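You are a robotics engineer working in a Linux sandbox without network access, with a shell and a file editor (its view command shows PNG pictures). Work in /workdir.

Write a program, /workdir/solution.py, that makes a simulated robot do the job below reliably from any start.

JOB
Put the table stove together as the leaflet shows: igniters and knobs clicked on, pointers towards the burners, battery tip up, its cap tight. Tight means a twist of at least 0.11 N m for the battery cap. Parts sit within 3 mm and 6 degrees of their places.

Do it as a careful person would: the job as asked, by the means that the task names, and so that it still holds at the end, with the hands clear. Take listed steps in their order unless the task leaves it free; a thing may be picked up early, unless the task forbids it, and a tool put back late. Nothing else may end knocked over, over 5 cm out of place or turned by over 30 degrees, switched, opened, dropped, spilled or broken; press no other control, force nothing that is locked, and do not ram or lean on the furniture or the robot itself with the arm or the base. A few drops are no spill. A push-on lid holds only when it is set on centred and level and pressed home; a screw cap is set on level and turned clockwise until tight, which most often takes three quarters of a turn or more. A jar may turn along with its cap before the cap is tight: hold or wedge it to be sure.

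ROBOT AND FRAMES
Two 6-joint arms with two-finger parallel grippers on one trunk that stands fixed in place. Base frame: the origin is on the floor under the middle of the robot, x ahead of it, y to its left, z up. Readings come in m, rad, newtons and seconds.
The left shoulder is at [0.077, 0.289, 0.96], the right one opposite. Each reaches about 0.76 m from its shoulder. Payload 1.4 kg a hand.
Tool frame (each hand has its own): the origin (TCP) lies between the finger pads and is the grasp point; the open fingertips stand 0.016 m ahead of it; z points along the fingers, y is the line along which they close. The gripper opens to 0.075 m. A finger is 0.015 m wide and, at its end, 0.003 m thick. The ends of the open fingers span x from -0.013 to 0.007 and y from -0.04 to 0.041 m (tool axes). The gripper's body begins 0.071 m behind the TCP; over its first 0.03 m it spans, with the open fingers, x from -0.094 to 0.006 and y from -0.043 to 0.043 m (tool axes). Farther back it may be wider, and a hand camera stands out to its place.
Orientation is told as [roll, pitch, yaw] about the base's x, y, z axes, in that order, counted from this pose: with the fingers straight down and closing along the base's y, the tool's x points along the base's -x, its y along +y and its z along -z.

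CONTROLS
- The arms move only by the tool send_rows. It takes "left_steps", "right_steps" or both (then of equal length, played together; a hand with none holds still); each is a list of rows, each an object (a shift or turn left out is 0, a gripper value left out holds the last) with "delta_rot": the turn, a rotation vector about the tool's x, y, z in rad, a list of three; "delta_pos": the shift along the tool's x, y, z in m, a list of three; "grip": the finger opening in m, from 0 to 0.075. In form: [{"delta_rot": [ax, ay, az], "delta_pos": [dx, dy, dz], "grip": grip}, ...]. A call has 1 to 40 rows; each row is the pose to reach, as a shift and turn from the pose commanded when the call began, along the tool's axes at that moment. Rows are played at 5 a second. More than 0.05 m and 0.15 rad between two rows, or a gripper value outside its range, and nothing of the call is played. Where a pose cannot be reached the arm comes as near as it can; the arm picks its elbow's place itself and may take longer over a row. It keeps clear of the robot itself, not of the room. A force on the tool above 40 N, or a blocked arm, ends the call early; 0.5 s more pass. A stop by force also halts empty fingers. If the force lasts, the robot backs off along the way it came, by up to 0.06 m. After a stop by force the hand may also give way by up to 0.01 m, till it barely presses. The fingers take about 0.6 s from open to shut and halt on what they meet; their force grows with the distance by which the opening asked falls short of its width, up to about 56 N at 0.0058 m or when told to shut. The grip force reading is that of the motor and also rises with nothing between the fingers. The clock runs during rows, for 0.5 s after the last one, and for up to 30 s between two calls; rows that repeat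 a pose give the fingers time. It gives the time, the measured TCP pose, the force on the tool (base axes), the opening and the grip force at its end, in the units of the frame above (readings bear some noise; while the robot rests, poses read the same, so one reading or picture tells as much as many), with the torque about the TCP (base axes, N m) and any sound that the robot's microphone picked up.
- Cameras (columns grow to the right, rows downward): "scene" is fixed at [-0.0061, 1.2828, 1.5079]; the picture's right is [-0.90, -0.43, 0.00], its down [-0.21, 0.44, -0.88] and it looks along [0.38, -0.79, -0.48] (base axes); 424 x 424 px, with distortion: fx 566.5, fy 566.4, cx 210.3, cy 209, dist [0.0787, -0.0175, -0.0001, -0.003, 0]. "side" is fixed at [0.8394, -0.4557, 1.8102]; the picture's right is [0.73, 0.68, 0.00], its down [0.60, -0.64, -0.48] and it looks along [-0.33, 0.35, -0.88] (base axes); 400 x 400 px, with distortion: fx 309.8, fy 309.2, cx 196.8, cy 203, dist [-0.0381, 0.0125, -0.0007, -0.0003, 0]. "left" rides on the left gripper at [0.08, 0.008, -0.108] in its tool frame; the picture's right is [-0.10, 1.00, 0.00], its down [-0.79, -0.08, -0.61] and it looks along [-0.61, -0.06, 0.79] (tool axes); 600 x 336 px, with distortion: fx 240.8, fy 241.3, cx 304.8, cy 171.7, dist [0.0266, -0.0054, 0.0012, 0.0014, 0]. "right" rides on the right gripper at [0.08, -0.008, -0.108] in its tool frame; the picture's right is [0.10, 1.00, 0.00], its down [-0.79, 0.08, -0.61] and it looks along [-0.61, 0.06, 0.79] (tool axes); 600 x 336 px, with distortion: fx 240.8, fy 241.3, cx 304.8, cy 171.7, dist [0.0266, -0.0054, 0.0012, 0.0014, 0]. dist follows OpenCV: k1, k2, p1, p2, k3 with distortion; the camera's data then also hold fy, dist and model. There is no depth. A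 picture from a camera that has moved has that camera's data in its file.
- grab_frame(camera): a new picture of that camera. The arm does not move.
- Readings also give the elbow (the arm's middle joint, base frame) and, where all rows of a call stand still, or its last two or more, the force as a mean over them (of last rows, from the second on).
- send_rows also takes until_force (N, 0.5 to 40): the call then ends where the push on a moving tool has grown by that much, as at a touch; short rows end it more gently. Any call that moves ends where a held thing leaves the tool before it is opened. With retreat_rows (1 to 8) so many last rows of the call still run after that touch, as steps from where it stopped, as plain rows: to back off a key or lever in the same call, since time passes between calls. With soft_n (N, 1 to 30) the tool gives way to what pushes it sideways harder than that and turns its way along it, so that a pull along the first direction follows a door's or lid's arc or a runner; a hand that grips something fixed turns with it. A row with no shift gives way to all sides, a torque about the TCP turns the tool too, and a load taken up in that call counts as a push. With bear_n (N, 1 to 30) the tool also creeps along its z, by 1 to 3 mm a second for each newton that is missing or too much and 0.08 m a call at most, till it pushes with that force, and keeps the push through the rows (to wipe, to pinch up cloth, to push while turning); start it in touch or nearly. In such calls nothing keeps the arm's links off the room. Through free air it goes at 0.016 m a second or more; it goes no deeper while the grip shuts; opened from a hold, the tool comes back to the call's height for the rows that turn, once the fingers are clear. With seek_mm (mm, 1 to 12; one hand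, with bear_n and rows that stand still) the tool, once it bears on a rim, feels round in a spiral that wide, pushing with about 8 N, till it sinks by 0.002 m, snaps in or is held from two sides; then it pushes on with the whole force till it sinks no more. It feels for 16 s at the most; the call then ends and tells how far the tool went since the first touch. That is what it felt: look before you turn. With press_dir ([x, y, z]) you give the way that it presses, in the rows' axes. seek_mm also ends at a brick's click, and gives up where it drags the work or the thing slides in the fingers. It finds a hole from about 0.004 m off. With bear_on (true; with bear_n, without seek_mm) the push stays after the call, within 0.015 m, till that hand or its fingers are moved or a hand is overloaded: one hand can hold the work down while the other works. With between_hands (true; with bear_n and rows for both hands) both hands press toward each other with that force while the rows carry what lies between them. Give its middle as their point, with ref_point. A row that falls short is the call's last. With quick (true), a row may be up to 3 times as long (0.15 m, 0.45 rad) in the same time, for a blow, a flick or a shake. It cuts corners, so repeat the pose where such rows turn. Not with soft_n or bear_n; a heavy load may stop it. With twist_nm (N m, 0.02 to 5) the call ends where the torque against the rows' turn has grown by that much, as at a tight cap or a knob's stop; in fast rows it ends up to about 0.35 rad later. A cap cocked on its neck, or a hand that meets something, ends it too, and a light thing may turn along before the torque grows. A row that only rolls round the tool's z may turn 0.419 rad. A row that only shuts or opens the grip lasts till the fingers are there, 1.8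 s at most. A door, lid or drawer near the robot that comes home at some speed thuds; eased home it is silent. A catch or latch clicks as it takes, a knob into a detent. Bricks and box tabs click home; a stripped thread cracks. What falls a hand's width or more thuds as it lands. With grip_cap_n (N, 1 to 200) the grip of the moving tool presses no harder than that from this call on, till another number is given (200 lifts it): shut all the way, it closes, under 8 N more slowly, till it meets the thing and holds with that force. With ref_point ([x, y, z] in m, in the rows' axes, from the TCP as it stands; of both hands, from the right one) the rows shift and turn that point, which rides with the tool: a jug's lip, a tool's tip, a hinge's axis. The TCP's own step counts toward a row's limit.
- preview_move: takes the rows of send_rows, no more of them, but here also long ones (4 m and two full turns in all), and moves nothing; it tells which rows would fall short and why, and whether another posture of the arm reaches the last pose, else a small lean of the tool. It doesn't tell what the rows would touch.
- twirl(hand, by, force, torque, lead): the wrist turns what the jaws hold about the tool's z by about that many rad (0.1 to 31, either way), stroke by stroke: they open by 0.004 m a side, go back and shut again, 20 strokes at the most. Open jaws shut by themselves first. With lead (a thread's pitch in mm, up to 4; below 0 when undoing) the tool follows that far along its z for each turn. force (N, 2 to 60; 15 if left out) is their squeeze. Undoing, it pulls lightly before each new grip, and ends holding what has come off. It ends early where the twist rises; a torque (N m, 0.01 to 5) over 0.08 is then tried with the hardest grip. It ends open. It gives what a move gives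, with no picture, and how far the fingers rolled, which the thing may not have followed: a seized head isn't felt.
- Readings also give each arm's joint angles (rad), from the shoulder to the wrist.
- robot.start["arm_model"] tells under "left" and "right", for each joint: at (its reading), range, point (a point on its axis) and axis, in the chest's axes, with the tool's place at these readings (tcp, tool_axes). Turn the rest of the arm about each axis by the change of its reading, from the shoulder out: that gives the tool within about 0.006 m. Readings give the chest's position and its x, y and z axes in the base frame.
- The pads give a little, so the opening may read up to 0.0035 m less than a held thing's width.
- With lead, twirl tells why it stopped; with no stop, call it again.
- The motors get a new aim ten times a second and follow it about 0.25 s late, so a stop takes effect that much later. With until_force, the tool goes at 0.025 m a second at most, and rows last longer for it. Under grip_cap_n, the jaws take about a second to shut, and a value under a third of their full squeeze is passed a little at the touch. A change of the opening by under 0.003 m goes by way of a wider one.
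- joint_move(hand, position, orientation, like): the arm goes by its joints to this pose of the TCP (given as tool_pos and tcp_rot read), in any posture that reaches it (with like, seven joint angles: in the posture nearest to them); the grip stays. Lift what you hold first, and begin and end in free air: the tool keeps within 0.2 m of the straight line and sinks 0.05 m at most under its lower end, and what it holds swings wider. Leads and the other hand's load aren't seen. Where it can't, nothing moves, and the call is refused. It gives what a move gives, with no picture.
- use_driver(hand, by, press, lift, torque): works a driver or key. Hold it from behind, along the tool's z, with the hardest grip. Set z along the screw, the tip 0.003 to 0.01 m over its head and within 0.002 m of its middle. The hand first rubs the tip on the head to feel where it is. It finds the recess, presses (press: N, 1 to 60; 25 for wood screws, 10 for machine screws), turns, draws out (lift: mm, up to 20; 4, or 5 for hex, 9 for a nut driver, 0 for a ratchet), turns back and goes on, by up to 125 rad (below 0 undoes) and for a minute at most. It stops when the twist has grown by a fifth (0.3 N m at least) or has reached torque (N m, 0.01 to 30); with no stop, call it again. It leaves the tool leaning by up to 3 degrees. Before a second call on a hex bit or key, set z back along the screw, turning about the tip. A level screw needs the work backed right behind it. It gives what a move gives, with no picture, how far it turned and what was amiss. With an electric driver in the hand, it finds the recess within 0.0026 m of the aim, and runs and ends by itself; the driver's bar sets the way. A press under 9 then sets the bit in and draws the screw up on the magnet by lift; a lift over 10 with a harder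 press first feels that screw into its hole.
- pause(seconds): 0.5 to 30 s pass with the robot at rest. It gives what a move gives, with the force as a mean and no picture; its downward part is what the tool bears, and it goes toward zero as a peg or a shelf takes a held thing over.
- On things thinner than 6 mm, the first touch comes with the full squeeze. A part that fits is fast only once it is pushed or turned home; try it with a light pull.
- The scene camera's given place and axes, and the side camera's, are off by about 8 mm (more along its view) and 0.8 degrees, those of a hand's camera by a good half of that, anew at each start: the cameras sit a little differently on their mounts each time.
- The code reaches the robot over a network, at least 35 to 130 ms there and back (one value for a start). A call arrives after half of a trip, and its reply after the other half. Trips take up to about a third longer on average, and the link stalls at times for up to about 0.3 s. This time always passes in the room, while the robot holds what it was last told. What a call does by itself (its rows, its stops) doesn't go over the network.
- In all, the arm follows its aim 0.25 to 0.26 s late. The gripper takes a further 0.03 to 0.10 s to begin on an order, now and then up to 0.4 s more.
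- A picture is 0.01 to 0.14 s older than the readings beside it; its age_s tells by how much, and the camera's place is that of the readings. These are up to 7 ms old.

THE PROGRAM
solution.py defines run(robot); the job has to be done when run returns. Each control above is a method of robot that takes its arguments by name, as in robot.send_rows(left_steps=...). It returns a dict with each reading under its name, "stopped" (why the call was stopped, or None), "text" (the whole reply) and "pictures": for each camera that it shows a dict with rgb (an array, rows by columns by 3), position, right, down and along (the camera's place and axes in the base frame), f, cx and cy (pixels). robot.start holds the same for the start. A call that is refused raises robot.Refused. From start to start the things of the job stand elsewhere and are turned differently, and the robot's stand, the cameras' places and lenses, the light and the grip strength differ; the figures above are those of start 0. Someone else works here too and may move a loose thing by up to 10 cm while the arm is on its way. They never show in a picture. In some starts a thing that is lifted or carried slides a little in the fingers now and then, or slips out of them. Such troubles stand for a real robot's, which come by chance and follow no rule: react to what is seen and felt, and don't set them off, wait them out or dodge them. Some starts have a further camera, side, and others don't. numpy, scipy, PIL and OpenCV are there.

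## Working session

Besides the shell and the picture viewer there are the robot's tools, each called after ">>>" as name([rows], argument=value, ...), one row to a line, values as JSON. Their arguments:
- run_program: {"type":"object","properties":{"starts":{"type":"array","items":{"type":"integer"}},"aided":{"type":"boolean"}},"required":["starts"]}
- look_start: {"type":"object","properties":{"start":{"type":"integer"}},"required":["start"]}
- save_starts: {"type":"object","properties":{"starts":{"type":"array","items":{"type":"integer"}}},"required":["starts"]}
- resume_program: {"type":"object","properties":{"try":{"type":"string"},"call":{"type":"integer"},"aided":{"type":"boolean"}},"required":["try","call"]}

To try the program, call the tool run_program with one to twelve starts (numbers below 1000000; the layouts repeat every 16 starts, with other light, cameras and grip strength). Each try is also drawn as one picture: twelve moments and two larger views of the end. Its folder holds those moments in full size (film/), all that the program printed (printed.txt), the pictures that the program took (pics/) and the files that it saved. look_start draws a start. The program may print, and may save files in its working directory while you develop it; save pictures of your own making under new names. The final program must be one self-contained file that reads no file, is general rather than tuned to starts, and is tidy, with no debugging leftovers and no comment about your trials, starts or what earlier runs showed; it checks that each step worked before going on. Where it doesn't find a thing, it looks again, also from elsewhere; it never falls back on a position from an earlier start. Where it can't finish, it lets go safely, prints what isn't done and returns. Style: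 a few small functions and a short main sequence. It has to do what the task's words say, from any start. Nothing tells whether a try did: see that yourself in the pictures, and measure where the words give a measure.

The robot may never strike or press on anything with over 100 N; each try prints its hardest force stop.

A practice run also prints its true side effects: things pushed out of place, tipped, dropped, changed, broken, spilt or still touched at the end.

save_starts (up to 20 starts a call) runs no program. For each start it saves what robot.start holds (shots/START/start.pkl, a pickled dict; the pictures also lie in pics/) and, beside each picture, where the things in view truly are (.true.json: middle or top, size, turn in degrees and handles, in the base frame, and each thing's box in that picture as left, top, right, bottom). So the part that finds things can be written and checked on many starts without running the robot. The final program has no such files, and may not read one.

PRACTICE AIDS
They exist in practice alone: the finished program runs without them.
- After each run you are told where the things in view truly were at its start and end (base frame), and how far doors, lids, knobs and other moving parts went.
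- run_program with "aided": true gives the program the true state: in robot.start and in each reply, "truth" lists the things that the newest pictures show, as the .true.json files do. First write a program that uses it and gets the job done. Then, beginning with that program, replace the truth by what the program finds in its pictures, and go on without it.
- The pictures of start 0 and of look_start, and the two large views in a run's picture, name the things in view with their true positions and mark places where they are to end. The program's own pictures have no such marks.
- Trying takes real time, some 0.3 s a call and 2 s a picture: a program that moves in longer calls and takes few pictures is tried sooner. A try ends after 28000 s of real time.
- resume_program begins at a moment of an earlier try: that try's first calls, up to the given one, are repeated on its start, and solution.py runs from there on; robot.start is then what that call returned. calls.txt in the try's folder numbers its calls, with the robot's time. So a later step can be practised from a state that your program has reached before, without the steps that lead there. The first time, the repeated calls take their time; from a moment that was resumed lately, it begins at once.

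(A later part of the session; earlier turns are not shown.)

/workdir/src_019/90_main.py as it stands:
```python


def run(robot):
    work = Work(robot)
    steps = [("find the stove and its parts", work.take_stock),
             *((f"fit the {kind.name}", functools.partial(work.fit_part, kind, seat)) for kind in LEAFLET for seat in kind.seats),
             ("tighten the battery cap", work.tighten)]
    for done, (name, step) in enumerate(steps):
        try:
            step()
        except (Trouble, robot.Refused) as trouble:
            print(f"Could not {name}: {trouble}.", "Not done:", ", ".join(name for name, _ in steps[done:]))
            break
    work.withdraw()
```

View /workdir/v/a.png

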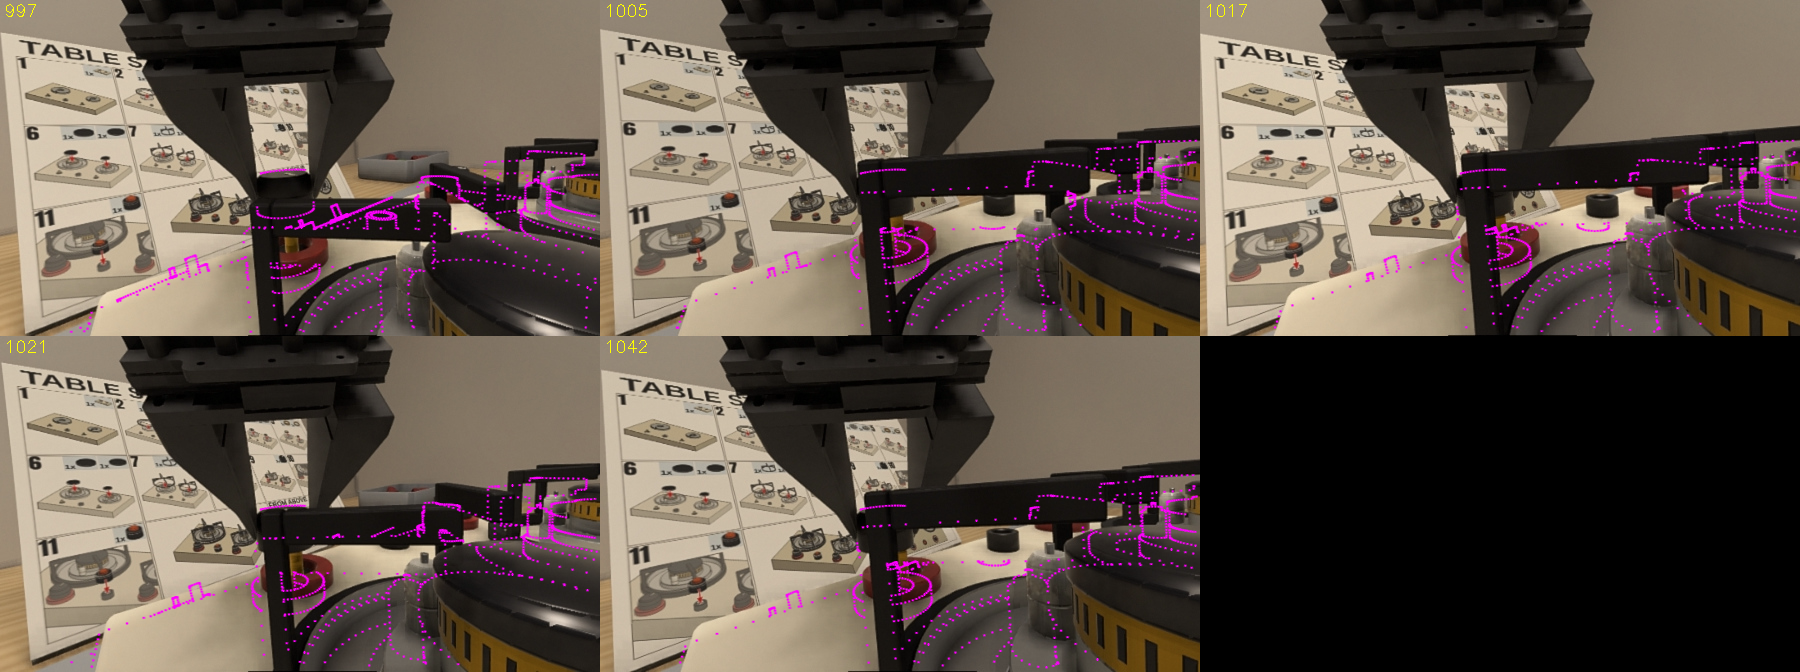

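```bash
cd /workdir; wc -l src/*; cat src/80_work.py
```

```text
   98 src/10_geometry.py
   86 src/20_shapes.py
   87 src/25_things.py
  205 src/30_vision.py
  264 src/35_finding.py
   64 src/40_hand.py
  275 src/50_arm.py
  115 src/60_scene.py
  112 src/70_plan.py
  499 src/80_work.py
   14 src/90_main.py
 1819 total
# ---------------------------------------------------------------- the work

PARKED = np.array([-0.78, 0.05, 1.65, 1.4, 1.57, 0])
STEADY, PINCH = spread(0.4, 0.15), np.array([0, 0, 0.01])
TRIES, TWIST, EASY_REACH = 7, 0.25, 0.595


def pointer_of(view, knob):
    """By how much the knob's white line is turned from the x axis of its pose."""
    def seen(frames, along, across):
        points = carry(knob.pose @ frames, lattice(along, across, (22, 22, 1)))
        return cv2.remap(view.rgb.mean(-1, dtype=np.float32), view.pixel(points).astype(np.float32), None, cv2.INTER_CUBIC)

    frames = np.vstack([lifted(turns(UP, np.arange(120) * 3 * DEG), up * MM) for up in np.linspace(-1.6, 1.6, 9)])
    line = seen(frames, (4.8, 13.8, 9), (-0.5, 0.5, 2))
    around = np.hstack([seen(frames, (4.8, 12.3, 6), (-2.8, 2.8, 2)), seen(frames, (1.5, 2.8, 3), (-0.5, 0.5, 2))])
    best, along, across = frames[np.argmax(line.mean(1) - 0.3 * line.std(1) - around.mean(1))], (5.5, 13, 8), (-3, 3, 25)
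    patch = seen(best[None], along, across).reshape(25, 8)
    weights = (patch - 0.6 * np.percentile(patch, 20) - 0.4 * patch.max(0)).clip(1e-6)
    middles = np.linspace(*across) @ weights / weights.sum(0)
    return wrapped(yaw_of(best) + np.polyfit(np.r_[0, np.linspace(*along)], np.r_[0, middles], 1, w=np.r_[0.2, np.ones(8)])[0])


def squared_up(part):
    """Levels a part that stands flat; turns a round part that leans about its own axis till its y axis is level."""
    if tilt_of(part.pose) < 4 * DEG:
        part.pose = pose(part.middle, UP * yaw_of(part.pose)) @ pose(-UP * part.shape.top / 2)
    elif not part.kind.folds:
        part.pose = part.pose @ pose(turn=UP * np.arctan2(part.pose[2, 1], part.pose[2, 0]))


class Work:
    """What the robot knows of the table, and the steps that it takes on it."""

    def __init__(self, robot):
        self.arms = [Arm(robot, side) for side in ("left", "right")]
        self.stove, self.origin, self.mat, self.loose, self.fitted, self.ruled_out = None, None, None, [], [], []
        self.furniture = [placed(Shape(bars=[((170, -900, 700), (900, 900, 815))]))]
        self.rng = np.random.default_rng(0)

    def parts(self, but=None):
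        return [part for part in self.fitted + self.loose if part is not but]

    def things(self, but=None):
        return [self.stove] * bool(self.stove) + self.parts(but) + self.furniture

    def hiding(self, but=None):
        return [*self.things(but), BODY]

    def possible(self, kind, place):
        """Whether the place is on the stove or the free part of the table, and not one at which this kind was looked for in vain."""
        x, y, _ = carry(inverse(self.mat.pose), place)
        over_stove = all(abs(carry(inverse(self.stove.pose), place)[:2]) < STOVE.box[1, :2])
        on_label = kind is IGNITER and abs(x + 0.17) < 0.025 and abs(y - 0.49) < 0.04
        return (-0.25 < x < (0.2 if abs(y) > 0.41 else 0.225) and abs(y) < 0.66 and over_stove == (place[2] > PLATE_Z)
                and not on_label and not any(k is kind and norm(place - at) < 0.02 for k, at in self.ruled_out))

    def park(self, arm):
        if norm(arm.q - PARKED) > 0.3:
            arm.follow(route(arm, PARKED, self.things()))

    def go(self, arm, q, grip=None, load=None):
        for other in self.arms:
            if other is not arm:
                self.park(other)
        stopped = arm.follow(route(arm, q, self.things(load), load), grip, stride=0.025 if load else 0.04)
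        if stopped or norm((arm.tool - arm.tool_at(q))[:3, 3]) > 0.05:
            raise Trouble("the arm was stopped on its way")

    def look(self, arm, load=None):
        """A view from the arm's camera; what it shows of the stove corrects the arm's pose first."""
        view, pivot = arm.look(), arm.tool[:3, 3]
        if load:
            load.pose = arm.tool @ load.in_hand
        match = functools.partial(fit, view, [self.stove, *self.fitted], pivot, others=self.loose)
        found = match(arm.doubt(pivot))
        if found.length > 700 and (found.support < 0.6 or found.surprise > 4):
            wide = match(arm.doubt(pivot) + spread(8, 2), tries=12)
            if wide.support > max(found.support + 0.08, 0.55):
                arm.cov += 0.3 * arm.UNKNOWN
                found = match(arm.doubt(pivot), tries=0, start=wide.step)
        arm.sure = found.support > 0.45 and found.length > 250 and found.surprise < 6
        if arm.sure:
            arm.correct(found, pivot)
        if load:
            load.pose = arm.tool @ load.in_hand
        return arm.view()

    def views_from(self, stations):
        """A view from each arm and its joint angles, as far as the arms get there."""
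        views = []
        for arm, q in stations:
            with contextlib.suppress(Trouble):
                arm.droop = np.zeros(6)
                if norm(q - arm.q) > 0.1:
                    self.go(arm, q, OPEN)
                views.append(self.look(arm))
        return views

    def views_of(self, arm, place, distance, wishes, but=None):
        options = (vantage(arm, place, distance, self.things(but), *wish) for wish in wishes)
        return self.views_from((arm, q) for q in options if q is not None)

    def find_stove(self, arm):
        for x, y, heading in ((0.52, 0, 0), (0.44, -0.08, 0), (0.6, 0, 0), (0.52, 0.12, 30), (0.52, -0.12, -30), (0.4, 0.05, 0)):
            self.go(arm, vantage(arm, np.array([x, y, PLATE_Z]), 0.31, self.things(), heading, -15), OPEN)
            seen = stove_sighting(arm.look())
            if seen is not None:
                self.stove = self.stove or placed(STOVE, pose([*seen[:2, 3], PLATE_Z], UP * yaw_of(seen)))
                pivot = self.stove.pose[:3, 3]
                start = step_between(self.stove.pose, seen, pivot)
                arm.correct(fit(arm.view(), [self.stove], pivot, arm.doubt(pivot), tries=0, start=start), pivot)
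                arm.grey = mat_colour(arm.view(), self.stove)
                return
        raise Trouble("the stove was not found")

    def survey(self):
        """Views of the whole table, from other places each time."""
        places = carry(self.mat.pose, lattice((-240, 240, 19), (-630, 630, 48), (12, 12, 1)))
        places[STOVE.distance(carry(inverse(self.stove.pose), places)) < 0, 2] = PLATE_Z + 0.025
        return self.views_from(covering_views(self.arms, places, self.stove, self.things(), self.rng))

    def take_stock(self):
        for arm in self.arms:
            self.find_stove(arm)
            place = self.stove.pose[:3, 3] + [-0.02, 0.05 * np.sign(arm.chain.foot[1]), 0.012]
            self.views_of(arm, place, 0.22, ((70, -15), (-70, -5), (0, 30)))
        self.mat = placed(MAT, pose([*self.stove.pose[:2, 3], MAT_Z]))
        self.furniture.append(placed(BOARD, self.mat.pose @ pose(-0.03 * AHEAD) @ BOARD_POSE))
        views = self.survey()
        self.mat, self.origin = mat_under(self.stove, views), self.stove.pose[:3, 3]
        self.furniture = [self.mat, placed(TABLE, self.mat.pose), placed(BOARD, self.mat.pose @ BOARD_POSE)]
        self.loose = find_parts([kind for kind in LEAFLET for _ in kind.seats], views, self.hiding(), self.possible)
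        for part in self.loose:
            squared_up(part)

    def spots_for(self, part):
        return free_spots(part, self.stove, self.mat, self.parts(part))

    def plan(self, part, seat):
        return next_leg(self.arms, part, self.stove.pose @ seat, self.things(part), lambda: self.spots_for(part))

    def nearest_arm(self, place):
        return min(self.arms, key=lambda arm: norm(arm.chain.foot - place))

    def sighting(self, part, views, reach):
        """The pose that the views bear out best: near the one known, or another within reach of it."""
        kind, others, slack = part.kind, self.hiding(part), spread(1, 0.3)
        options = [best_pose([Part(kind, part.pose, part.cov + spread(4, 3), familiar=max(part.familiar, 0.8))], views, others, slack)]
        for level in LEVELS[:1 + (part.middle[2] > PLATE_Z)]:
            options += candidates(kind, views, [likely_places(view, [kind], level, self.possible) for view in views], others, slack, [])
        for found in options:
            found.shift = norm(found.middle - part.middle)
            found.score -= 0.1 * ramp(found.shift, 0.01, 0.04) + (found.shift > reach)
        return max(options, key=lambda found: found.score)

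    def inspect(self, arm, part, reach=0.16):
        """Looks at the part closely, and if need be from farther off, and takes in how it lies now; tells whether it was seen."""
        for distance, wishes, needed in ((0.16, ((-55, 10), (55, 10)), 0.3), (0.25, ((60, -5), (0, -20), (-60, -5)), 0.22)):
            views = self.views_of(arm, part.middle, distance + 0.8 * part.shape.radius, wishes, part)
            best = self.sighting(part, views, reach)
            if best.score > (needed + 0.04 * part.troubles if part.familiar < 1 else 0.22):
                break
        else:
            return False
        part.pose, part.cov, part.score = best.pose, best.cov, best.score
        if part.kind is KNOB:
            part.pose = part.pose @ pose(turn=UP * np.angle(sum(np.exp(1j * pointer_of(view, part)) for view in views)))
            part.shape, part.cov = KNOB_IN_DETAIL, part.cov + spread(0.3, [0.5, 0.5, 4])
            best_pose([part], views, self.hiding(part), spread(1, 0.3))
        part.cov = part.cov + spread(0.7, 0.5)
        squared_up(part)
        return best.shift < 0.025 or self.inspect(arm, part, 0.025)

    def search(self, kind, views):
        """Adds the most convincing part of this kind that the views show besides the known ones."""
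        found = [part for level in LEVELS for part in find_parts([kind], views, self.hiding(), self.possible, level)]
        for part in sorted(found, key=lambda part: -part.score)[:1]:
            squared_up(part)
            self.loose.append(part)
        return bool(found)

    def find(self, kind, seat):
        """A loose part of this kind, seen from close by. Where none is known, looks all over the table."""
        for _ in range(8):
            parts = [part for part in self.loose if part.kind is kind]
            if not parts:
                if not self.search(kind, self.survey()):
                    self.ruled_out = []
                continue
            part = min(parts, key=lambda part: norm(part.middle - carry(self.stove.pose, seat[:3, 3])))
            leg = self.plan(part, seat)
            if self.inspect(leg.arm if leg.cost < np.inf else self.nearest_arm(part.middle), part):
                return part
            self.loose.remove(part)
            self.ruled_out.append((kind, part.middle))
        raise Trouble("it was not found")

    def recheck(self, arm, part):
        """Looks at the part from where the hand is; it has to be about where it was."""
        view = arm.look()
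        found = part.match(view, self.hiding(part), STEADY, 3)
        if found.support > (0.17 if part.kind is IGNITER else 0.25):
            part.take_in(found, STEADY)
        elif found.length > 40 and in_sight(view.eye, part.middle[None], [placed(BODY.shape, pose([0.02, 0, 0.01]))])[0]:
            raise Trouble("it has been moved")
        return found

    def pick(self, arm, part, grasp):
        kind = part.kind
        above = 0.02 + (0.015 if part.lying else part.shape.top - kind.tip)
        self.go(arm, arm.joints_for(lifted(part.pose @ grasp, above)), min(opening_for(kind) + 0.015, OPEN))
        arm.settle(lifted(part.pose @ grasp, above - 0.01), 0.004)
        self.recheck(arm, part)
        for height in (0.003, 0, 0):
            arm.settle(lifted(part.pose @ grasp, height), 0.001 + height, opening_for(kind))
            self.recheck(arm, part)
            if norm((arm.tool - part.pose @ grasp)[:3, 3]) < 0.002:
                break
        slip = step_between(inverse(grasp), inverse(arm.tool) @ part.pose, PINCH)
        if norm(slip[:3]) > 0.01:
            raise Trouble("the hand did not get to it")
        arm.grip(0)
        part.in_hand = part.taken = nudged(inverse(grasp), slip * [1, 0, 1, 0, 1, 0], PINCH)
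        arm.rise(0.03, 0.005)
        if not self.holds(arm, part):
            raise Trouble("the grasp missed it")
        part.familiar = 1

    def holds(self, arm, part):
        return -0.0035 < arm.gap - part.kind.width < (0.0003 if part.kind is IGNITER else 0.002)

    def measure_load(self, arm, part):
        """Looks how the part sits between the fingers: as it was taken, unless it has clearly slid."""
        view, slack = self.look(arm, part), spread(0.2, 0.1)
        if not self.holds(arm, part):
            raise Trouble("it slipped out of the fingers")
        swing = lever(part.middle - carry(arm.tool, PINCH)) @ both_axes(arm.tool)
        steady, slid = (Part(part.kind, arm.tool @ part.taken, swing @ doubt @ swing.T, part.shape)
                        for doubt in (spread([1.2, 0.4, 1], [1.5, 2, 2.5]), spread([3.2, 0.5, 3.2], [3.5, 6, 4])))
        for guess, tries in ((steady, 2), (slid, 6)):
            guess.found = guess.match(view, [], slack, tries)
            guess.take_in(guess.found, slack)
        best = slid if slid.found.support > max(steady.found.support + 0.13, 0.5) else steady
        if best.found.support > 0.25:
            part.pose, part.in_hand = best.pose, inverse(arm.tool) @ best.pose
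        if best is slid:
            part.taken = part.in_hand
        return best.found

    def line_up(self, arm, part, target, height):
        """Brings the held part to that height over the target."""
        for more in (0.012, 0, 0, 0, 0):
            self.measure_load(arm, part)
            off = step_between(lifted(target, height), part.pose, target[:3, 3] + UP * height)
            if norm(off[:2]) < 0.0015 and abs(off[2]) < 0.003 and norm(off[3:5]) < 2 * DEG and abs(off[5]) < 1.5 * DEG:
                break
            arm.settle(lifted(target, height + more) @ inverse(part.in_hand), 0.001 + more / 4)

    def push_home(self, arm, part, seat):
        """Feels the part into its seat and presses it on if it is one that clicks; tells whether it went in."""
        kind, arm.sounds = part.kind, ""
        arm.approach(lifted(seat, max(kind.sink - 0.003, -0.001)) @ inverse(part.in_hand))
        for feeling, play in (({"bear_n": 3}, 0.003), ({"bear_n": 8, "seek_mm": 5}, 0.006)):
            arm.send([arm.aim] * (5 + int(kind.sink / 0.003)), press_dir=arm.downwards(), **feeling)
            self.measure_load(arm, part)
            off = (part.pose - seat)[:3, 3]
            if "snap" in arm.sounds or off[2] < max(0.0035, 0.4 * kind.sink, kind.sink - 0.02) and norm(off[:2]) < play + kind.drop:
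                if kind.clicks:
                    self.click(arm)
                return True
            if norm(off[:2]) > 0.006:
                break
        return False

    def click(self, arm):
        """Presses down, harder each time, till the part is heard to snap on."""
        q = arm.q
        for force in (8, 13, 19, 25):
            if "snap" in arm.sounds or arm.push(q, -force * UP):
                break
        if arm.aim is not arm.reading:
            arm.relax()

    def place(self, arm, part, target, seated):
        height = part.kind.sink * seated + 0.005
        self.go(arm, arm.joints_for(lifted(target, height + 0.022) @ inverse(part.in_hand)), load=part)
        for _ in range(4):
            self.line_up(arm, part, target, height)
            if not seated:
                arm.approach(lifted(target, -0.001) @ inverse(part.in_hand))
            if not seated or self.push_home(arm, part, target):
                return
            arm.rise(target[2, 3] + height + 0.01 - part.pose[2, 3])
        raise Trouble("it did not go home")

    def let_go(self, arm, part):
        """Opens the hand, with no push or pull left in the arm, and lifts it clear."""
        part.pose, part.cov = arm.tool @ part.in_hand, spread(2, 3)
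        arm.send([arm.reading], opening_for(part.kind))
        arm.rise(0.04)

    def sits(self, arm, part, seat):
        """Whether the part was heard to snap on and stayed so, or else one of a few views shows it in its seat."""
        if part.kind.clicks:
            return "snap" in arm.sounds and "pop" not in arm.sounds
        middle = carry(seat, UP * part.shape.top / 2)
        further = (view for wish in ((0, -15), (60, 0), (-60, 0)) for view in self.views_of(arm, carry(seat, UP * part.shape.top), 0.18, [wish]))
        for view in itertools.chain([self.look(arm)], further):
            seen = Part(part.kind, seat, spread([2, 2, 1], [2, 2, 3]))
            found = seen.match(view, self.hiding(part), STEADY, 3)
            seen.take_in(found, STEADY)
            if found.support > 0.3 and max(norm(seen.middle - middle), 0.035 * tilt_of(seen.pose)) < part.kind.play:
                return True
        return False

    def set_aside(self, arm, part, origin):
        rest = rest_for(arm, part, self.things(part), self.spots_for(part))
        with contextlib.suppress(Trouble):
            self.place(arm, part, origin if rest is None else rest, False)

    def carry_over(self, part, leg):
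        """Takes the part one leg of its way; if it can't be placed there, it is set aside."""
        if leg.cost == np.inf:
            raise Trouble("no grasp brings it to its place")
        arm, origin = leg.arm, part.pose
        arm.droop = np.zeros(6)
        arm.failed.append(origin @ leg.grasp)
        try:
            self.pick(arm, part, leg.grasp)
            arm.failed[-1] = leg.target @ leg.grasp
            self.place(arm, part, leg.target, leg.last)
        except Trouble:
            if self.holds(arm, part):
                self.set_aside(arm, part, origin)
            raise
        finally:
            arm.droop = np.zeros(6)
            if self.holds(arm, part):
                self.let_go(arm, part)

    def shift(self, motion):
        """Takes the stove, and all that is on it, to have moved so."""
        for thing in [self.stove, *self.fitted, *(part for part in self.loose if part.middle[2] > PLATE_Z)]:
            thing.pose = motion @ thing.pose

    @contextlib.contextmanager
    def supposing(self, by):
        self.shift(pose(by))
        try:
            yield
        finally:
            self.shift(pose(-by))

    def clear_the_way(self, by):
        """Sets aside the parts that the stove would run into."""
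        def room(part, T):
            return STOVE.distance(carry(inverse(pose(by) @ self.stove.pose) @ T, part.shape.points)).min()

        for _ in range(TRIES):
            part = next((part for part in self.loose if part.middle[2] < PLATE_Z and room(part, part.pose) < 0.008), None)
            if part is None:
                return
            if not self.inspect(self.nearest_arm(part.middle), part):
                self.loose.remove(part)
                continue
            spot = max(self.spots_for(part), key=lambda T: min(room(part, T), 0.09))
            leg = next_leg(self.arms, part, spot, self.things(part), list)
            leg.last = False
            with contextlib.suppress(Trouble):
                self.carry_over(part, leg)
        raise Trouble("parts lie in the stove's way")

    def drag_stove(self, by):
        """Grips the battery tube, or the cap on it, and slides the stove over the mat."""
        cap = next((part for part in self.fitted if part.kind is BATTERY_CAP), None)
        handle, (grasps, style) = self.stove.pose @ pose([KNOB_X * MM, 0, 0.002 if cap else -0.002]), grasps_of(BATTERY_CAP)
        costs = style + strain(self.arms, BATTERY_CAP, handle, self.things(cap))
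        with self.supposing(by):
            costs += strain(self.arms, BATTERY_CAP, pose(by) @ handle, self.things(cap))
        if costs.min() == np.inf:
            raise Trouble("no grasp can move the stove")
        side, heading, way = np.unravel_index(np.argmin(costs), costs.shape)
        arm, tool = self.arms[side], handle @ grasps[heading, way]
        self.go(arm, arm.joints_for(lifted(tool, 0.045)), opening_for(BATTERY_CAP))
        for height in (0.025, 0.003, 0):
            self.look(arm)
            arm.settle(lifted(tool, height), 0.002 + height / 8)
        arm.grip(0)
        self.shift(pose(arm.drag(by)))
        arm.grip(opening_for(BATTERY_CAP))
        arm.rise(0.04)
        self.refind_stove(arm)

    def refind_stove(self, arm):
        for heading in (0, 45, -45):
            pivot = self.stove.pose[:3, 3]
            self.go(arm, vantage(arm, pivot, 0.27, self.things(), heading, -15), OPEN)
            found = fit(arm.look(), [self.stove, *self.fitted], pivot, arm.doubt(pivot) + spread([6, 8, 0], [0, 0, 5]), self.loose, 16)
            if found.support > 0.55:
                self.shift(nudged(np.eye(4), found.step * [1, 1, 0, 0, 0, 1], pivot))
                for other in self.arms:
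                    other.cov[6:12, 6:12] += spread([3, 3, 0], [0, 0, 0.4])
                return
        raise Trouble("the stove was not found again")

    def move_stove(self, by):
        goal = self.stove.pose[:3, 3] + by
        for _ in range(4):
            self.clear_the_way(by)
            with contextlib.suppress(Trouble):
                self.drag_stove(by)
            by = goal - self.stove.pose[:3, 3]
            if abs(by[0]) < 0.011:
                return
        raise Trouble("the stove did not move")

    def on_mat(self, x):
        """As much of a shift ahead as keeps the stove on the mat."""
        edges = carry(inverse(self.mat.pose) @ self.stove.pose, STOVE.box[1] * [[1, 1, 0], [1, -1, 0], [-1, 1, 0], [-1, -1, 0]])[:, 0]
        return AHEAD * np.clip(x, min(MAT.box[0, 0] - edges.min(), 0), max(MAT.box[1, 0] - edges.max(), 0))

    def draw_near(self):
        """Draws the stove nearer if its battery tube is too far off for a cap to be turned on it."""
        tube = carry(self.stove.pose, AHEAD * KNOB_X * MM)
        excess = norm((tube - self.nearest_arm(tube).chain.foot) * FLAT) - EASY_REACH
        if excess > 0.015:
            self.move_stove(self.on_mat(-excess))

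    def put_back(self):
        away = self.origin - self.stove.pose[:3, 3]
        if norm(away) > 0.035:
            self.move_stove(away - 0.024 * unit(away))

    def plan_with_room(self, part, seat):
        """The part's next leg; first the stove is slid a little away from the part, if that makes it much easier."""
        leg, beside = self.plan(part, seat), carry(inverse(self.stove.pose), [part.middle])
        if leg.cost > 30 and part.middle[2] < PLATE_Z and STOVE.distance(beside)[0] < 0.13:
            by = self.on_mat(0.03 * np.sign(self.stove.pose[0, 3] - part.middle[0]))
            with self.supposing(by):
                easier = self.plan(part, seat).cost < leg.cost - 10
            if easier:
                self.move_stove(by)
                return self.plan(part, seat)
        return leg

    def fit_part(self, kind, seat):
        """Brings a part of this kind to the seat, over as many legs and tries as it takes."""
        trouble = Trouble("it could not be brought to its place")
        for arm in self.arms:
            arm.failed = []
        for _ in range(TRIES):
            part = self.find(kind, seat)
            try:
                leg = self.plan_with_room(part, seat)
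                self.carry_over(part, leg)
                if leg.last and not self.sits(leg.arm, part, leg.target):
                    raise Trouble("it does not sit right")
            except Trouble as latest:
                trouble, part.troubles = latest, part.troubles + 1
                continue
            if leg.last:
                part.pose, part.home = leg.target, True
                self.loose.remove(part)
                self.fitted.append(part)
                return
        raise trouble

    def thread_left(self, arm, cap):
        """Measures how high the cap still stands over the plate."""
        found = fit(self.look(arm), [cap], cap.middle, spread([0.3, 0.3, 2], 1), tries=6)
        if found.support > 0.4:
            cap.pose = lifted(cap.pose, found.step[2])
        return cap.pose[2, 3] - PLATE_Z

    def tighten(self):
        """Turns the battery cap clockwise, stroke by stroke, till it is down and has stopped the hand twice running."""
        cap, stops = self.fitted[-1], 0
        arm, grasp, angle = stroke_for(self.arms, cap, self.things(cap))
        self.go(arm, arm.joints_for(lifted(cap.pose @ grasp, 0.04)), opening_for(cap.kind))
        for _ in range(int(2.5 * THREAD / PITCH * 2 * np.pi / angle)):
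            nearly = self.thread_left(arm, cap) < 0.0017
            tools = cap.pose @ turns(UP, -np.linspace(0, angle, int(angle / (0.06 if nearly else 0.125)) + 2)) @ grasp
            arm.settle(tools[0], 0.001, cap.kind.width + 0.012)
            arm.grip(0)
            stopped = arm.follow(arm.joints_for(tools[1:]), bear_n=4, press_dir=arm.downwards(), twist_nm=TWIST)
            arm.grip(cap.kind.width + 0.012)
            stops = stops + 1 if stopped and nearly else 0
            if stops == 2:
                break
            back = arm.joints_for(tools[::-1])
            arm.follow(back[np.argmin(norm(back - arm.q)):][::-2][::-1])
        arm.rise(0.04)
        if stops < 2:
            raise Trouble("it did not get tight")

    def withdraw(self):
        for arm in self.arms:
            self.park(arm)
```

```bash
cd /workdir; cat src/50_arm.py src/90_main.py
```

```text
# ---------------------------------------------------------------- the arms

class Trouble(Exception):
    """A step did not work out."""


class Chain:
    """An arm's kinematics: a turret, three parallel joints and a two-joint wrist."""
    USED = [0, 1, 3, 4, 5, 6]

    def __init__(self, start, side):
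        model, chest = start["arm_model"][side], pose(start["chest position"], np.array(start["chest axes"]).T)
        self.limits, self.zero = np.array(model["range"])[self.USED], np.array(model["at"])[self.USED]
        self.points = carry(chest, model["point"])[self.USED]
        self.axes = unit(np.array(model["axis"])[self.USED] @ chest[:3, :3].T)
        self.tip = chest @ pose(model["tcp"], Rotation.from_matrix(np.array(model["tool_axes"]).T).as_matrix())
        straight = np.array([0, 0, 0, 0, np.pi / 2, 0])
        self.tip, self.points, self.axes = self.frames(straight)
        self.zero, self.foot = straight, self.points[0]
        point, axis = self.points[5], self.axes[5]
        self.wrist = point + axis * ((self.points[4] - point) @ axis)
        self.links = np.diff(self.flat(np.vstack([self.points[1:4], self.wrist])))
        self.limits[2, 0] = 0.2 - np.angle(self.links[1] / self.links[0])

    @staticmethod
    def flat(v):
        return v[..., 2] + 1j * v[..., 0]

    def frames(self, q):
        """The tool's pose, and a point and the direction of each joint's axis."""
        T, points, axes = np.eye(4), [], []
        for point, axis, angle in zip(self.points, self.axes, q - self.zero):
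            points.append(carry(T, point))
            axes.append(T[:3, :3] @ axis)
            T = T @ pose(point, axis * angle) @ pose(-point)
        return T @ self.tip, np.array(points), np.array(axes)

    def tool(self, q):
        """The tool's pose for one set of joint angles, or for a stack of them."""
        T = np.eye(4)
        for point, axis, angles in zip(self.points, self.axes, (q - self.zero).T):
            T = T @ pose(point) @ turns(axis, angles) @ pose(-point)
        return T @ self.tip

    def joints(self, tools):
        """The joint angles for a stack of tool poses, elbow up."""
        flat, (upper, fore, last), moved = self.flat, self.links, tools @ inverse(self.tip)
        wrist = (moved[:, :3] @ np.r_[self.wrist, 1]) - self.foot
        heading = np.arctan2(wrist[:, 1], wrist[:, 0])
        turned = (turns(UP, -heading) @ moved)[:, :3, :3]
        roll_axis = turned @ self.axes[5]
        swing = np.arcsin(np.clip(roll_axis @ np.cross(self.axes[4], self.axes[5]), -1, 1))
        pitch = np.angle(flat(roll_axis) / flat(self.axes[5]) * -1j) + np.pi / 2
        span = wrist[:, 2] + 1j * norm(wrist[:, :2]) - flat(self.points[1] - self.foot) - last * np.exp(1j * pitch)
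        bend = np.arccos(np.clip((abs(span) ** 2 - abs(upper) ** 2 - abs(fore) ** 2) / (2 * abs(upper * fore)), -1, 1))
        elbow = bend - np.angle(fore / upper)
        shoulder = np.angle(span / (upper + fore * np.exp(1j * elbow)))
        rest = (turns(self.axes[4], -swing) @ turns(LEFT, -pitch))[:, :3, :3] @ turned
        return np.c_[heading * self.axes[0, 2], shoulder, elbow, pitch - shoulder - elbow,
                     swing + np.pi / 2, rotvec(rest) @ self.axes[5]]

    def sag(self, q):
        """How far the joints give under the arm's weight without their readings showing it."""
        tool, points, axes = self.frames(q)
        masses = np.array([(points[1] + points[2]) / 2, (points[2] + points[3]) / 2, *points[4:], carry(tool, [-0.03, 0, -0.1])])
        weights = np.triu(np.ones((6, 5)), -1) * [9.8, 8.8, 3.9, 3.4, 6.9]
        torques = np.einsum("jm,jmi,ji->j", weights, np.cross(UP, masses - points[:, None]), axes)
        return torques * [0, 1.45, -0.5, 10.8, 12.2, 0] * 0.001

    def room(self, q):
        """How far the joint nearest to a limit is from it."""
        return np.minimum(q - self.limits[:, 0], self.limits[:, 1] - q).min(-1)


class Arm:
    """One arm. Its joints stick, and trail their aim by `droop` plus or minus FRICTION.

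    `error` separates its readings from its true pose: joint offsets, a step at the foot, a step at the hand,
    and joint offsets that pass as the arm moves. Pictures of the stove keep it up to date.
    """
    PASSING = np.diag([1.2, 1.2, 1.2, 2, 2, 2]) ** 2 * 1e-6
    UNKNOWN = block_diag(np.eye(6) * 0.03 ** 2, spread([20, 20, 1.5], [0.5, 0.5, 3]), spread(1.4, 0.4), PASSING)
    FASTEST, STIFFNESS = np.repeat([[0.12, 0.2], [80, 20]], 3, axis=1)
    BACKLASH, SLACK, FRICTION, BACK_OFF = 0.001 * np.array([
        [3.6, 1.5, 0.7, 0.6, 2.5, 1.5], [3, 17, 12, 10, 6, 7], [10, 25, 17, 16, 16, 16], [8, -20, -20, 40, 20, 20]])

    def __init__(self, robot, side):
        self.robot, self.side, self.chain = robot, side, Chain(robot.start, side)
        self.error, self.cov, self.sure = np.zeros(24), self.UNKNOWN.copy(), False
        self.droop, self.grey, self.aim, self.sounds, self.failed = np.zeros(6), None, None, "", []
        self.take_in(robot.start)
        self.looked_from = self.q
        self.picture = robot.start["pictures"][side]
        self.mount = true_mount(self.picture, inverse(self.reading) @ camera_pose(self.picture), self.gap)
        self.ease()

    def take_in(self, reply):
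        """Takes in the readings; with no aim known, the arm is taken to aim at the pose that it has."""
        turn = Rotation.from_euler("xyz", reply[self.side + "_tcp_rot"]).as_matrix()
        self.reading = pose(reply[self.side + "_tool_pos"], turn) @ FINGERS_DOWN
        self.aim = self.reading if self.aim is None else self.aim
        read, aimed = self.chain.joints(np.array([self.reading, self.aim]))
        self.q = read + self.chain.sag(read) - self.BACKLASH * np.tanh((aimed - read) / self.SLACK)
        self.gap, self.sounds = reply[self.side + "_finger_gap"], self.sounds + str(reply.get("heard", ""))

    def corrections(self):
        joints, foot, hand, passing = self.error.reshape(4, 6)
        return joints + passing, nudged(np.eye(4), foot, self.chain.foot), pose(*hand.reshape(2, 3))

    def tool_at(self, q):
        joints, foot, wrist = self.corrections()
        return foot @ self.chain.tool(q + joints) @ wrist

    def joints_for(self, tools):
        joints, foot, wrist = self.corrections()
        q = self.chain.joints((inverse(foot) @ tools @ inverse(wrist)).reshape(-1, 4, 4)) - joints
        return q.reshape(*tools.shape[:-2], 6)

    @property
    def tool(self):
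        return self.tool_at(self.q)

    def jacobian(self, pivot):
        joints, foot, _ = self.corrections()
        _, points, axes = self.chain.frames(self.q + joints)
        axes = axes @ foot[:3, :3].T
        return np.c_[np.cross(axes, pivot - carry(foot, points)), axes].T

    def sensitivity(self, pivot):
        """The hand's step about the pivot for a change of each entry of `error`."""
        tool, by_joints = self.tool, self.jacobian(pivot)
        return np.hstack([by_joints, lever(pivot - self.chain.foot), lever(pivot - tool[:3, 3]) @ both_axes(tool), by_joints])

    def doubt(self, pivot):
        H = self.sensitivity(pivot)
        return H @ self.cov @ H.T

    def correct(self, found, pivot):
        """Takes in that something fixed appeared moved by found.step."""
        seen_from, prior = inverse(nudged(np.eye(4), found.step, pivot)) @ self.tool, self.doubt(pivot)
        gain = self.cov @ self.sensitivity(pivot).T @ np.linalg.inv(prior)
        for _ in range(3):
            self.error += gain @ step_between(self.tool, seen_from, pivot)
        self.cov -= gain @ (prior - found.cov) @ gain.T
        self.cov = (self.cov + self.cov.T) / 2

    def send(self, aims, grip=None, **options):
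        """Plays the aims, with further rows where two of them lie too far apart; tells why it was stopped, if it was."""
        poses = [self.aim]
        for aim in aims:
            last = poses[-1]
            step = step_between(last, aim, last[:3, 3])
            count = int(max(norm(step[:3]) / 0.048, norm(step[3:]) / 0.146)) + 1
            poses += [nudged(last, step * (k + 1) / count, last[:3, 3]) for k in range(count)]
        for first in range(1, len(poses), 40):
            shifts = inverse(self.aim) @ poses[first:first + 40]
            rows = [{"delta_pos": T[:3, 3].tolist(), "delta_rot": rotvec(T).tolist(),
                     **({} if grip is None else {"grip": float(np.clip(grip, 0, OPEN))})} for T in shifts]
            reply = self.robot.send_rows(**{self.side + "_steps": rows}, **options)
            stopped = reply["stopped"] or next((reply[key] for key in reply if "out of reach" in key), None)
            self.aim = None if stopped or "bear_n" in options else self.aim @ shifts[-1]
            aim_lost = self.aim is None
            self.take_in(reply)
            if aim_lost:
                self.ease()
            if stopped:
                return stopped

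    def ease(self):
        """Sets the aim anew, at rest where the arm is: rows count from it, and a stop or a push leaves it unknown."""
        aim = self.reading
        turn = Rotation.from_matrix((aim @ FINGERS_DOWN)[:3, :3]).as_euler("xyz")
        with contextlib.suppress(self.robot.Refused):
            reply = self.robot.joint_move(hand=self.side, position=aim[:3, 3].tolist(), orientation=turn.tolist(),
                                          like=np.insert(self.q, 2, 0).tolist())
            self.aim = aim
            self.take_in(reply)

    def aim_for(self, q, motion=np.zeros(6)):
        """The aim that brings the joints to q at the end of this motion."""
        q = q - self.chain.sag(q) + self.droop + self.FRICTION * np.clip(motion / 0.002, -1, 1)
        return self.chain.tool(np.clip(q, self.chain.limits[:, 0], self.chain.limits[:, 1]))

    def aims_along(self, path, stride):
        if self.chain.room(path[-1]) < -0.06:
            raise Trouble("it is out of reach")
        aims = []
        for last, q in itertools.pairwise(path):
            step = step_between(self.chain.tool(last), self.chain.tool(q), self.chain.tool(last)[:3, 3])
            count = int(max(norm(step[:3]) / stride, norm(step[3:]) / 0.135, *(abs(q - last) / self.FASTEST))) + 1
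            aims += [self.aim_for(last + (q - last) * (k + 1) / count, q - last) for k in range(count)]
        return aims

    def follow(self, path, grip=None, stride=0.04, **options):
        """Moves through the joint angles of the path."""
        aims = self.aims_along([self.q, *path], stride)
        return self.send(aims + aims[-1:] * 3, grip, **options)

    def approach(self, goal, grip=None):
        """Comes down to the tool pose slowly and always from the same side, so that the joints trail alike each time."""
        q = self.joints_for(goal)
        aims = self.aims_along([self.q, q + self.BACK_OFF], 0.008) + self.aims_along([q + self.BACK_OFF, q], 0.002)
        stopped = self.send(aims + aims[-1:] * 2, grip)
        if stopped and "robot's body" not in stopped:
            raise Trouble("the arm was stopped: " + stopped)

    def settle(self, goal, within, grip=None):
        """Approaches the tool pose until the arm gets that near to it, learning from each miss, or rests on something."""
        droop, height = self.droop, np.inf
        for _ in range(4):
            self.approach(goal, grip)
            self.learn(self.joints_for(goal))
            miss = (self.tool - goal)[:3, 3]
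            if norm(miss * [1, 1, 0.5]) < within * 1.2:
                return
            if miss[2] > 0.004 and abs(height - miss[2]) < 0.0005:
                self.droop = droop
                return self.approach(goal, grip)
            height = miss[2]

    def rise(self, by, stride=0.008):
        """Goes up by that much; where a load holds the arm down, it learns by how much."""
        goal = raised(self, self.q, self.tool[2, 3] + by)
        for _ in range(2):
            self.follow([goal], stride=stride)
            if self.tool_at(goal)[2, 3] - self.tool[2, 3] < 0.008:
                return
            self.learn(goal)

    def learn(self, goal):
        self.droop = np.clip(self.droop + 0.7 * np.clip(goal - self.q, -0.04, 0.04), -0.07, 0.07)

    def push(self, q, force):
        """Aims beyond the joint angles q, so that the soft joints press there with the force, as far as they may give."""
        jacobian = self.jacobian(self.tool[:3, 3])
        give = force @ jacobian[:3] / self.STIFFNESS
        give /= max(1, *norm((jacobian @ give).reshape(2, 3)) / [0.125, 0.32])
        return self.send([self.aim_for(q + give)] * 4)

    def drag(self, by):
        """Takes what the hand grips along the table, pushing the harder the more it lags; tells how far it got."""
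        start, way = self.tool, unit(by)
        force = 13 * way
        for gone in np.arange(0.01, norm(by) + 0.08, 0.01).clip(None, norm(by)):
            goal = pose(gone * way) @ start
            if self.push(self.joints_for(goal), force) or (self.tool - start)[:3, 3] @ way > norm(by):
                break
            force = force + way + 130 * (goal - self.tool)[:3, 3] * FLAT
        self.relax()
        return (self.tool - start)[:3, 3] * FLAT

    def relax(self):
        self.send([self.reading] * 3)

    def grip(self, opening):
        self.send([self.aim], opening)

    def downwards(self):
        return (-UP @ self.aim[:3, :3]).tolist()

    def look(self):
        kept = 0.85 * np.exp(-2 * norm(self.q - self.looked_from))
        fade = np.r_[np.ones(18), np.full(6, kept)]
        self.error, self.cov, self.looked_from = self.error * fade, self.cov * np.outer(fade, fade), self.q
        self.cov[18:, 18:] += (1 - kept ** 2) * self.PASSING
        self.picture = self.robot.grab_frame(camera=self.side)["pictures"][self.side]
        return self.view()

    def view(self, gap=None):
        """The last picture, from where the camera is now taken to be."""
        view = View(self.picture, self.tool @ self.mount, self.grey)
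        mask_hand(view, self.tool, self.gap if gap is None else gap)
        return view




def run(robot):
    work = Work(robot)
    steps = [("find the stove and its parts", work.take_stock), ("bring the stove within reach", work.draw_near),
             *((f"fit the {kind.name}", functools.partial(work.fit_part, kind, seat)) for kind in LEAFLET for seat in kind.seats),
             ("tighten the battery cap", work.tighten), ("put the stove back", work.put_back)]
    for done, (name, step) in enumerate(steps):
        try:
            step()
        except (Trouble, robot.Refused) as trouble:
            print(f"Could not {name}: {trouble}.", "Not done:", ", ".join(name for name, _ in steps[done:]))
            break
    work.withdraw()
```

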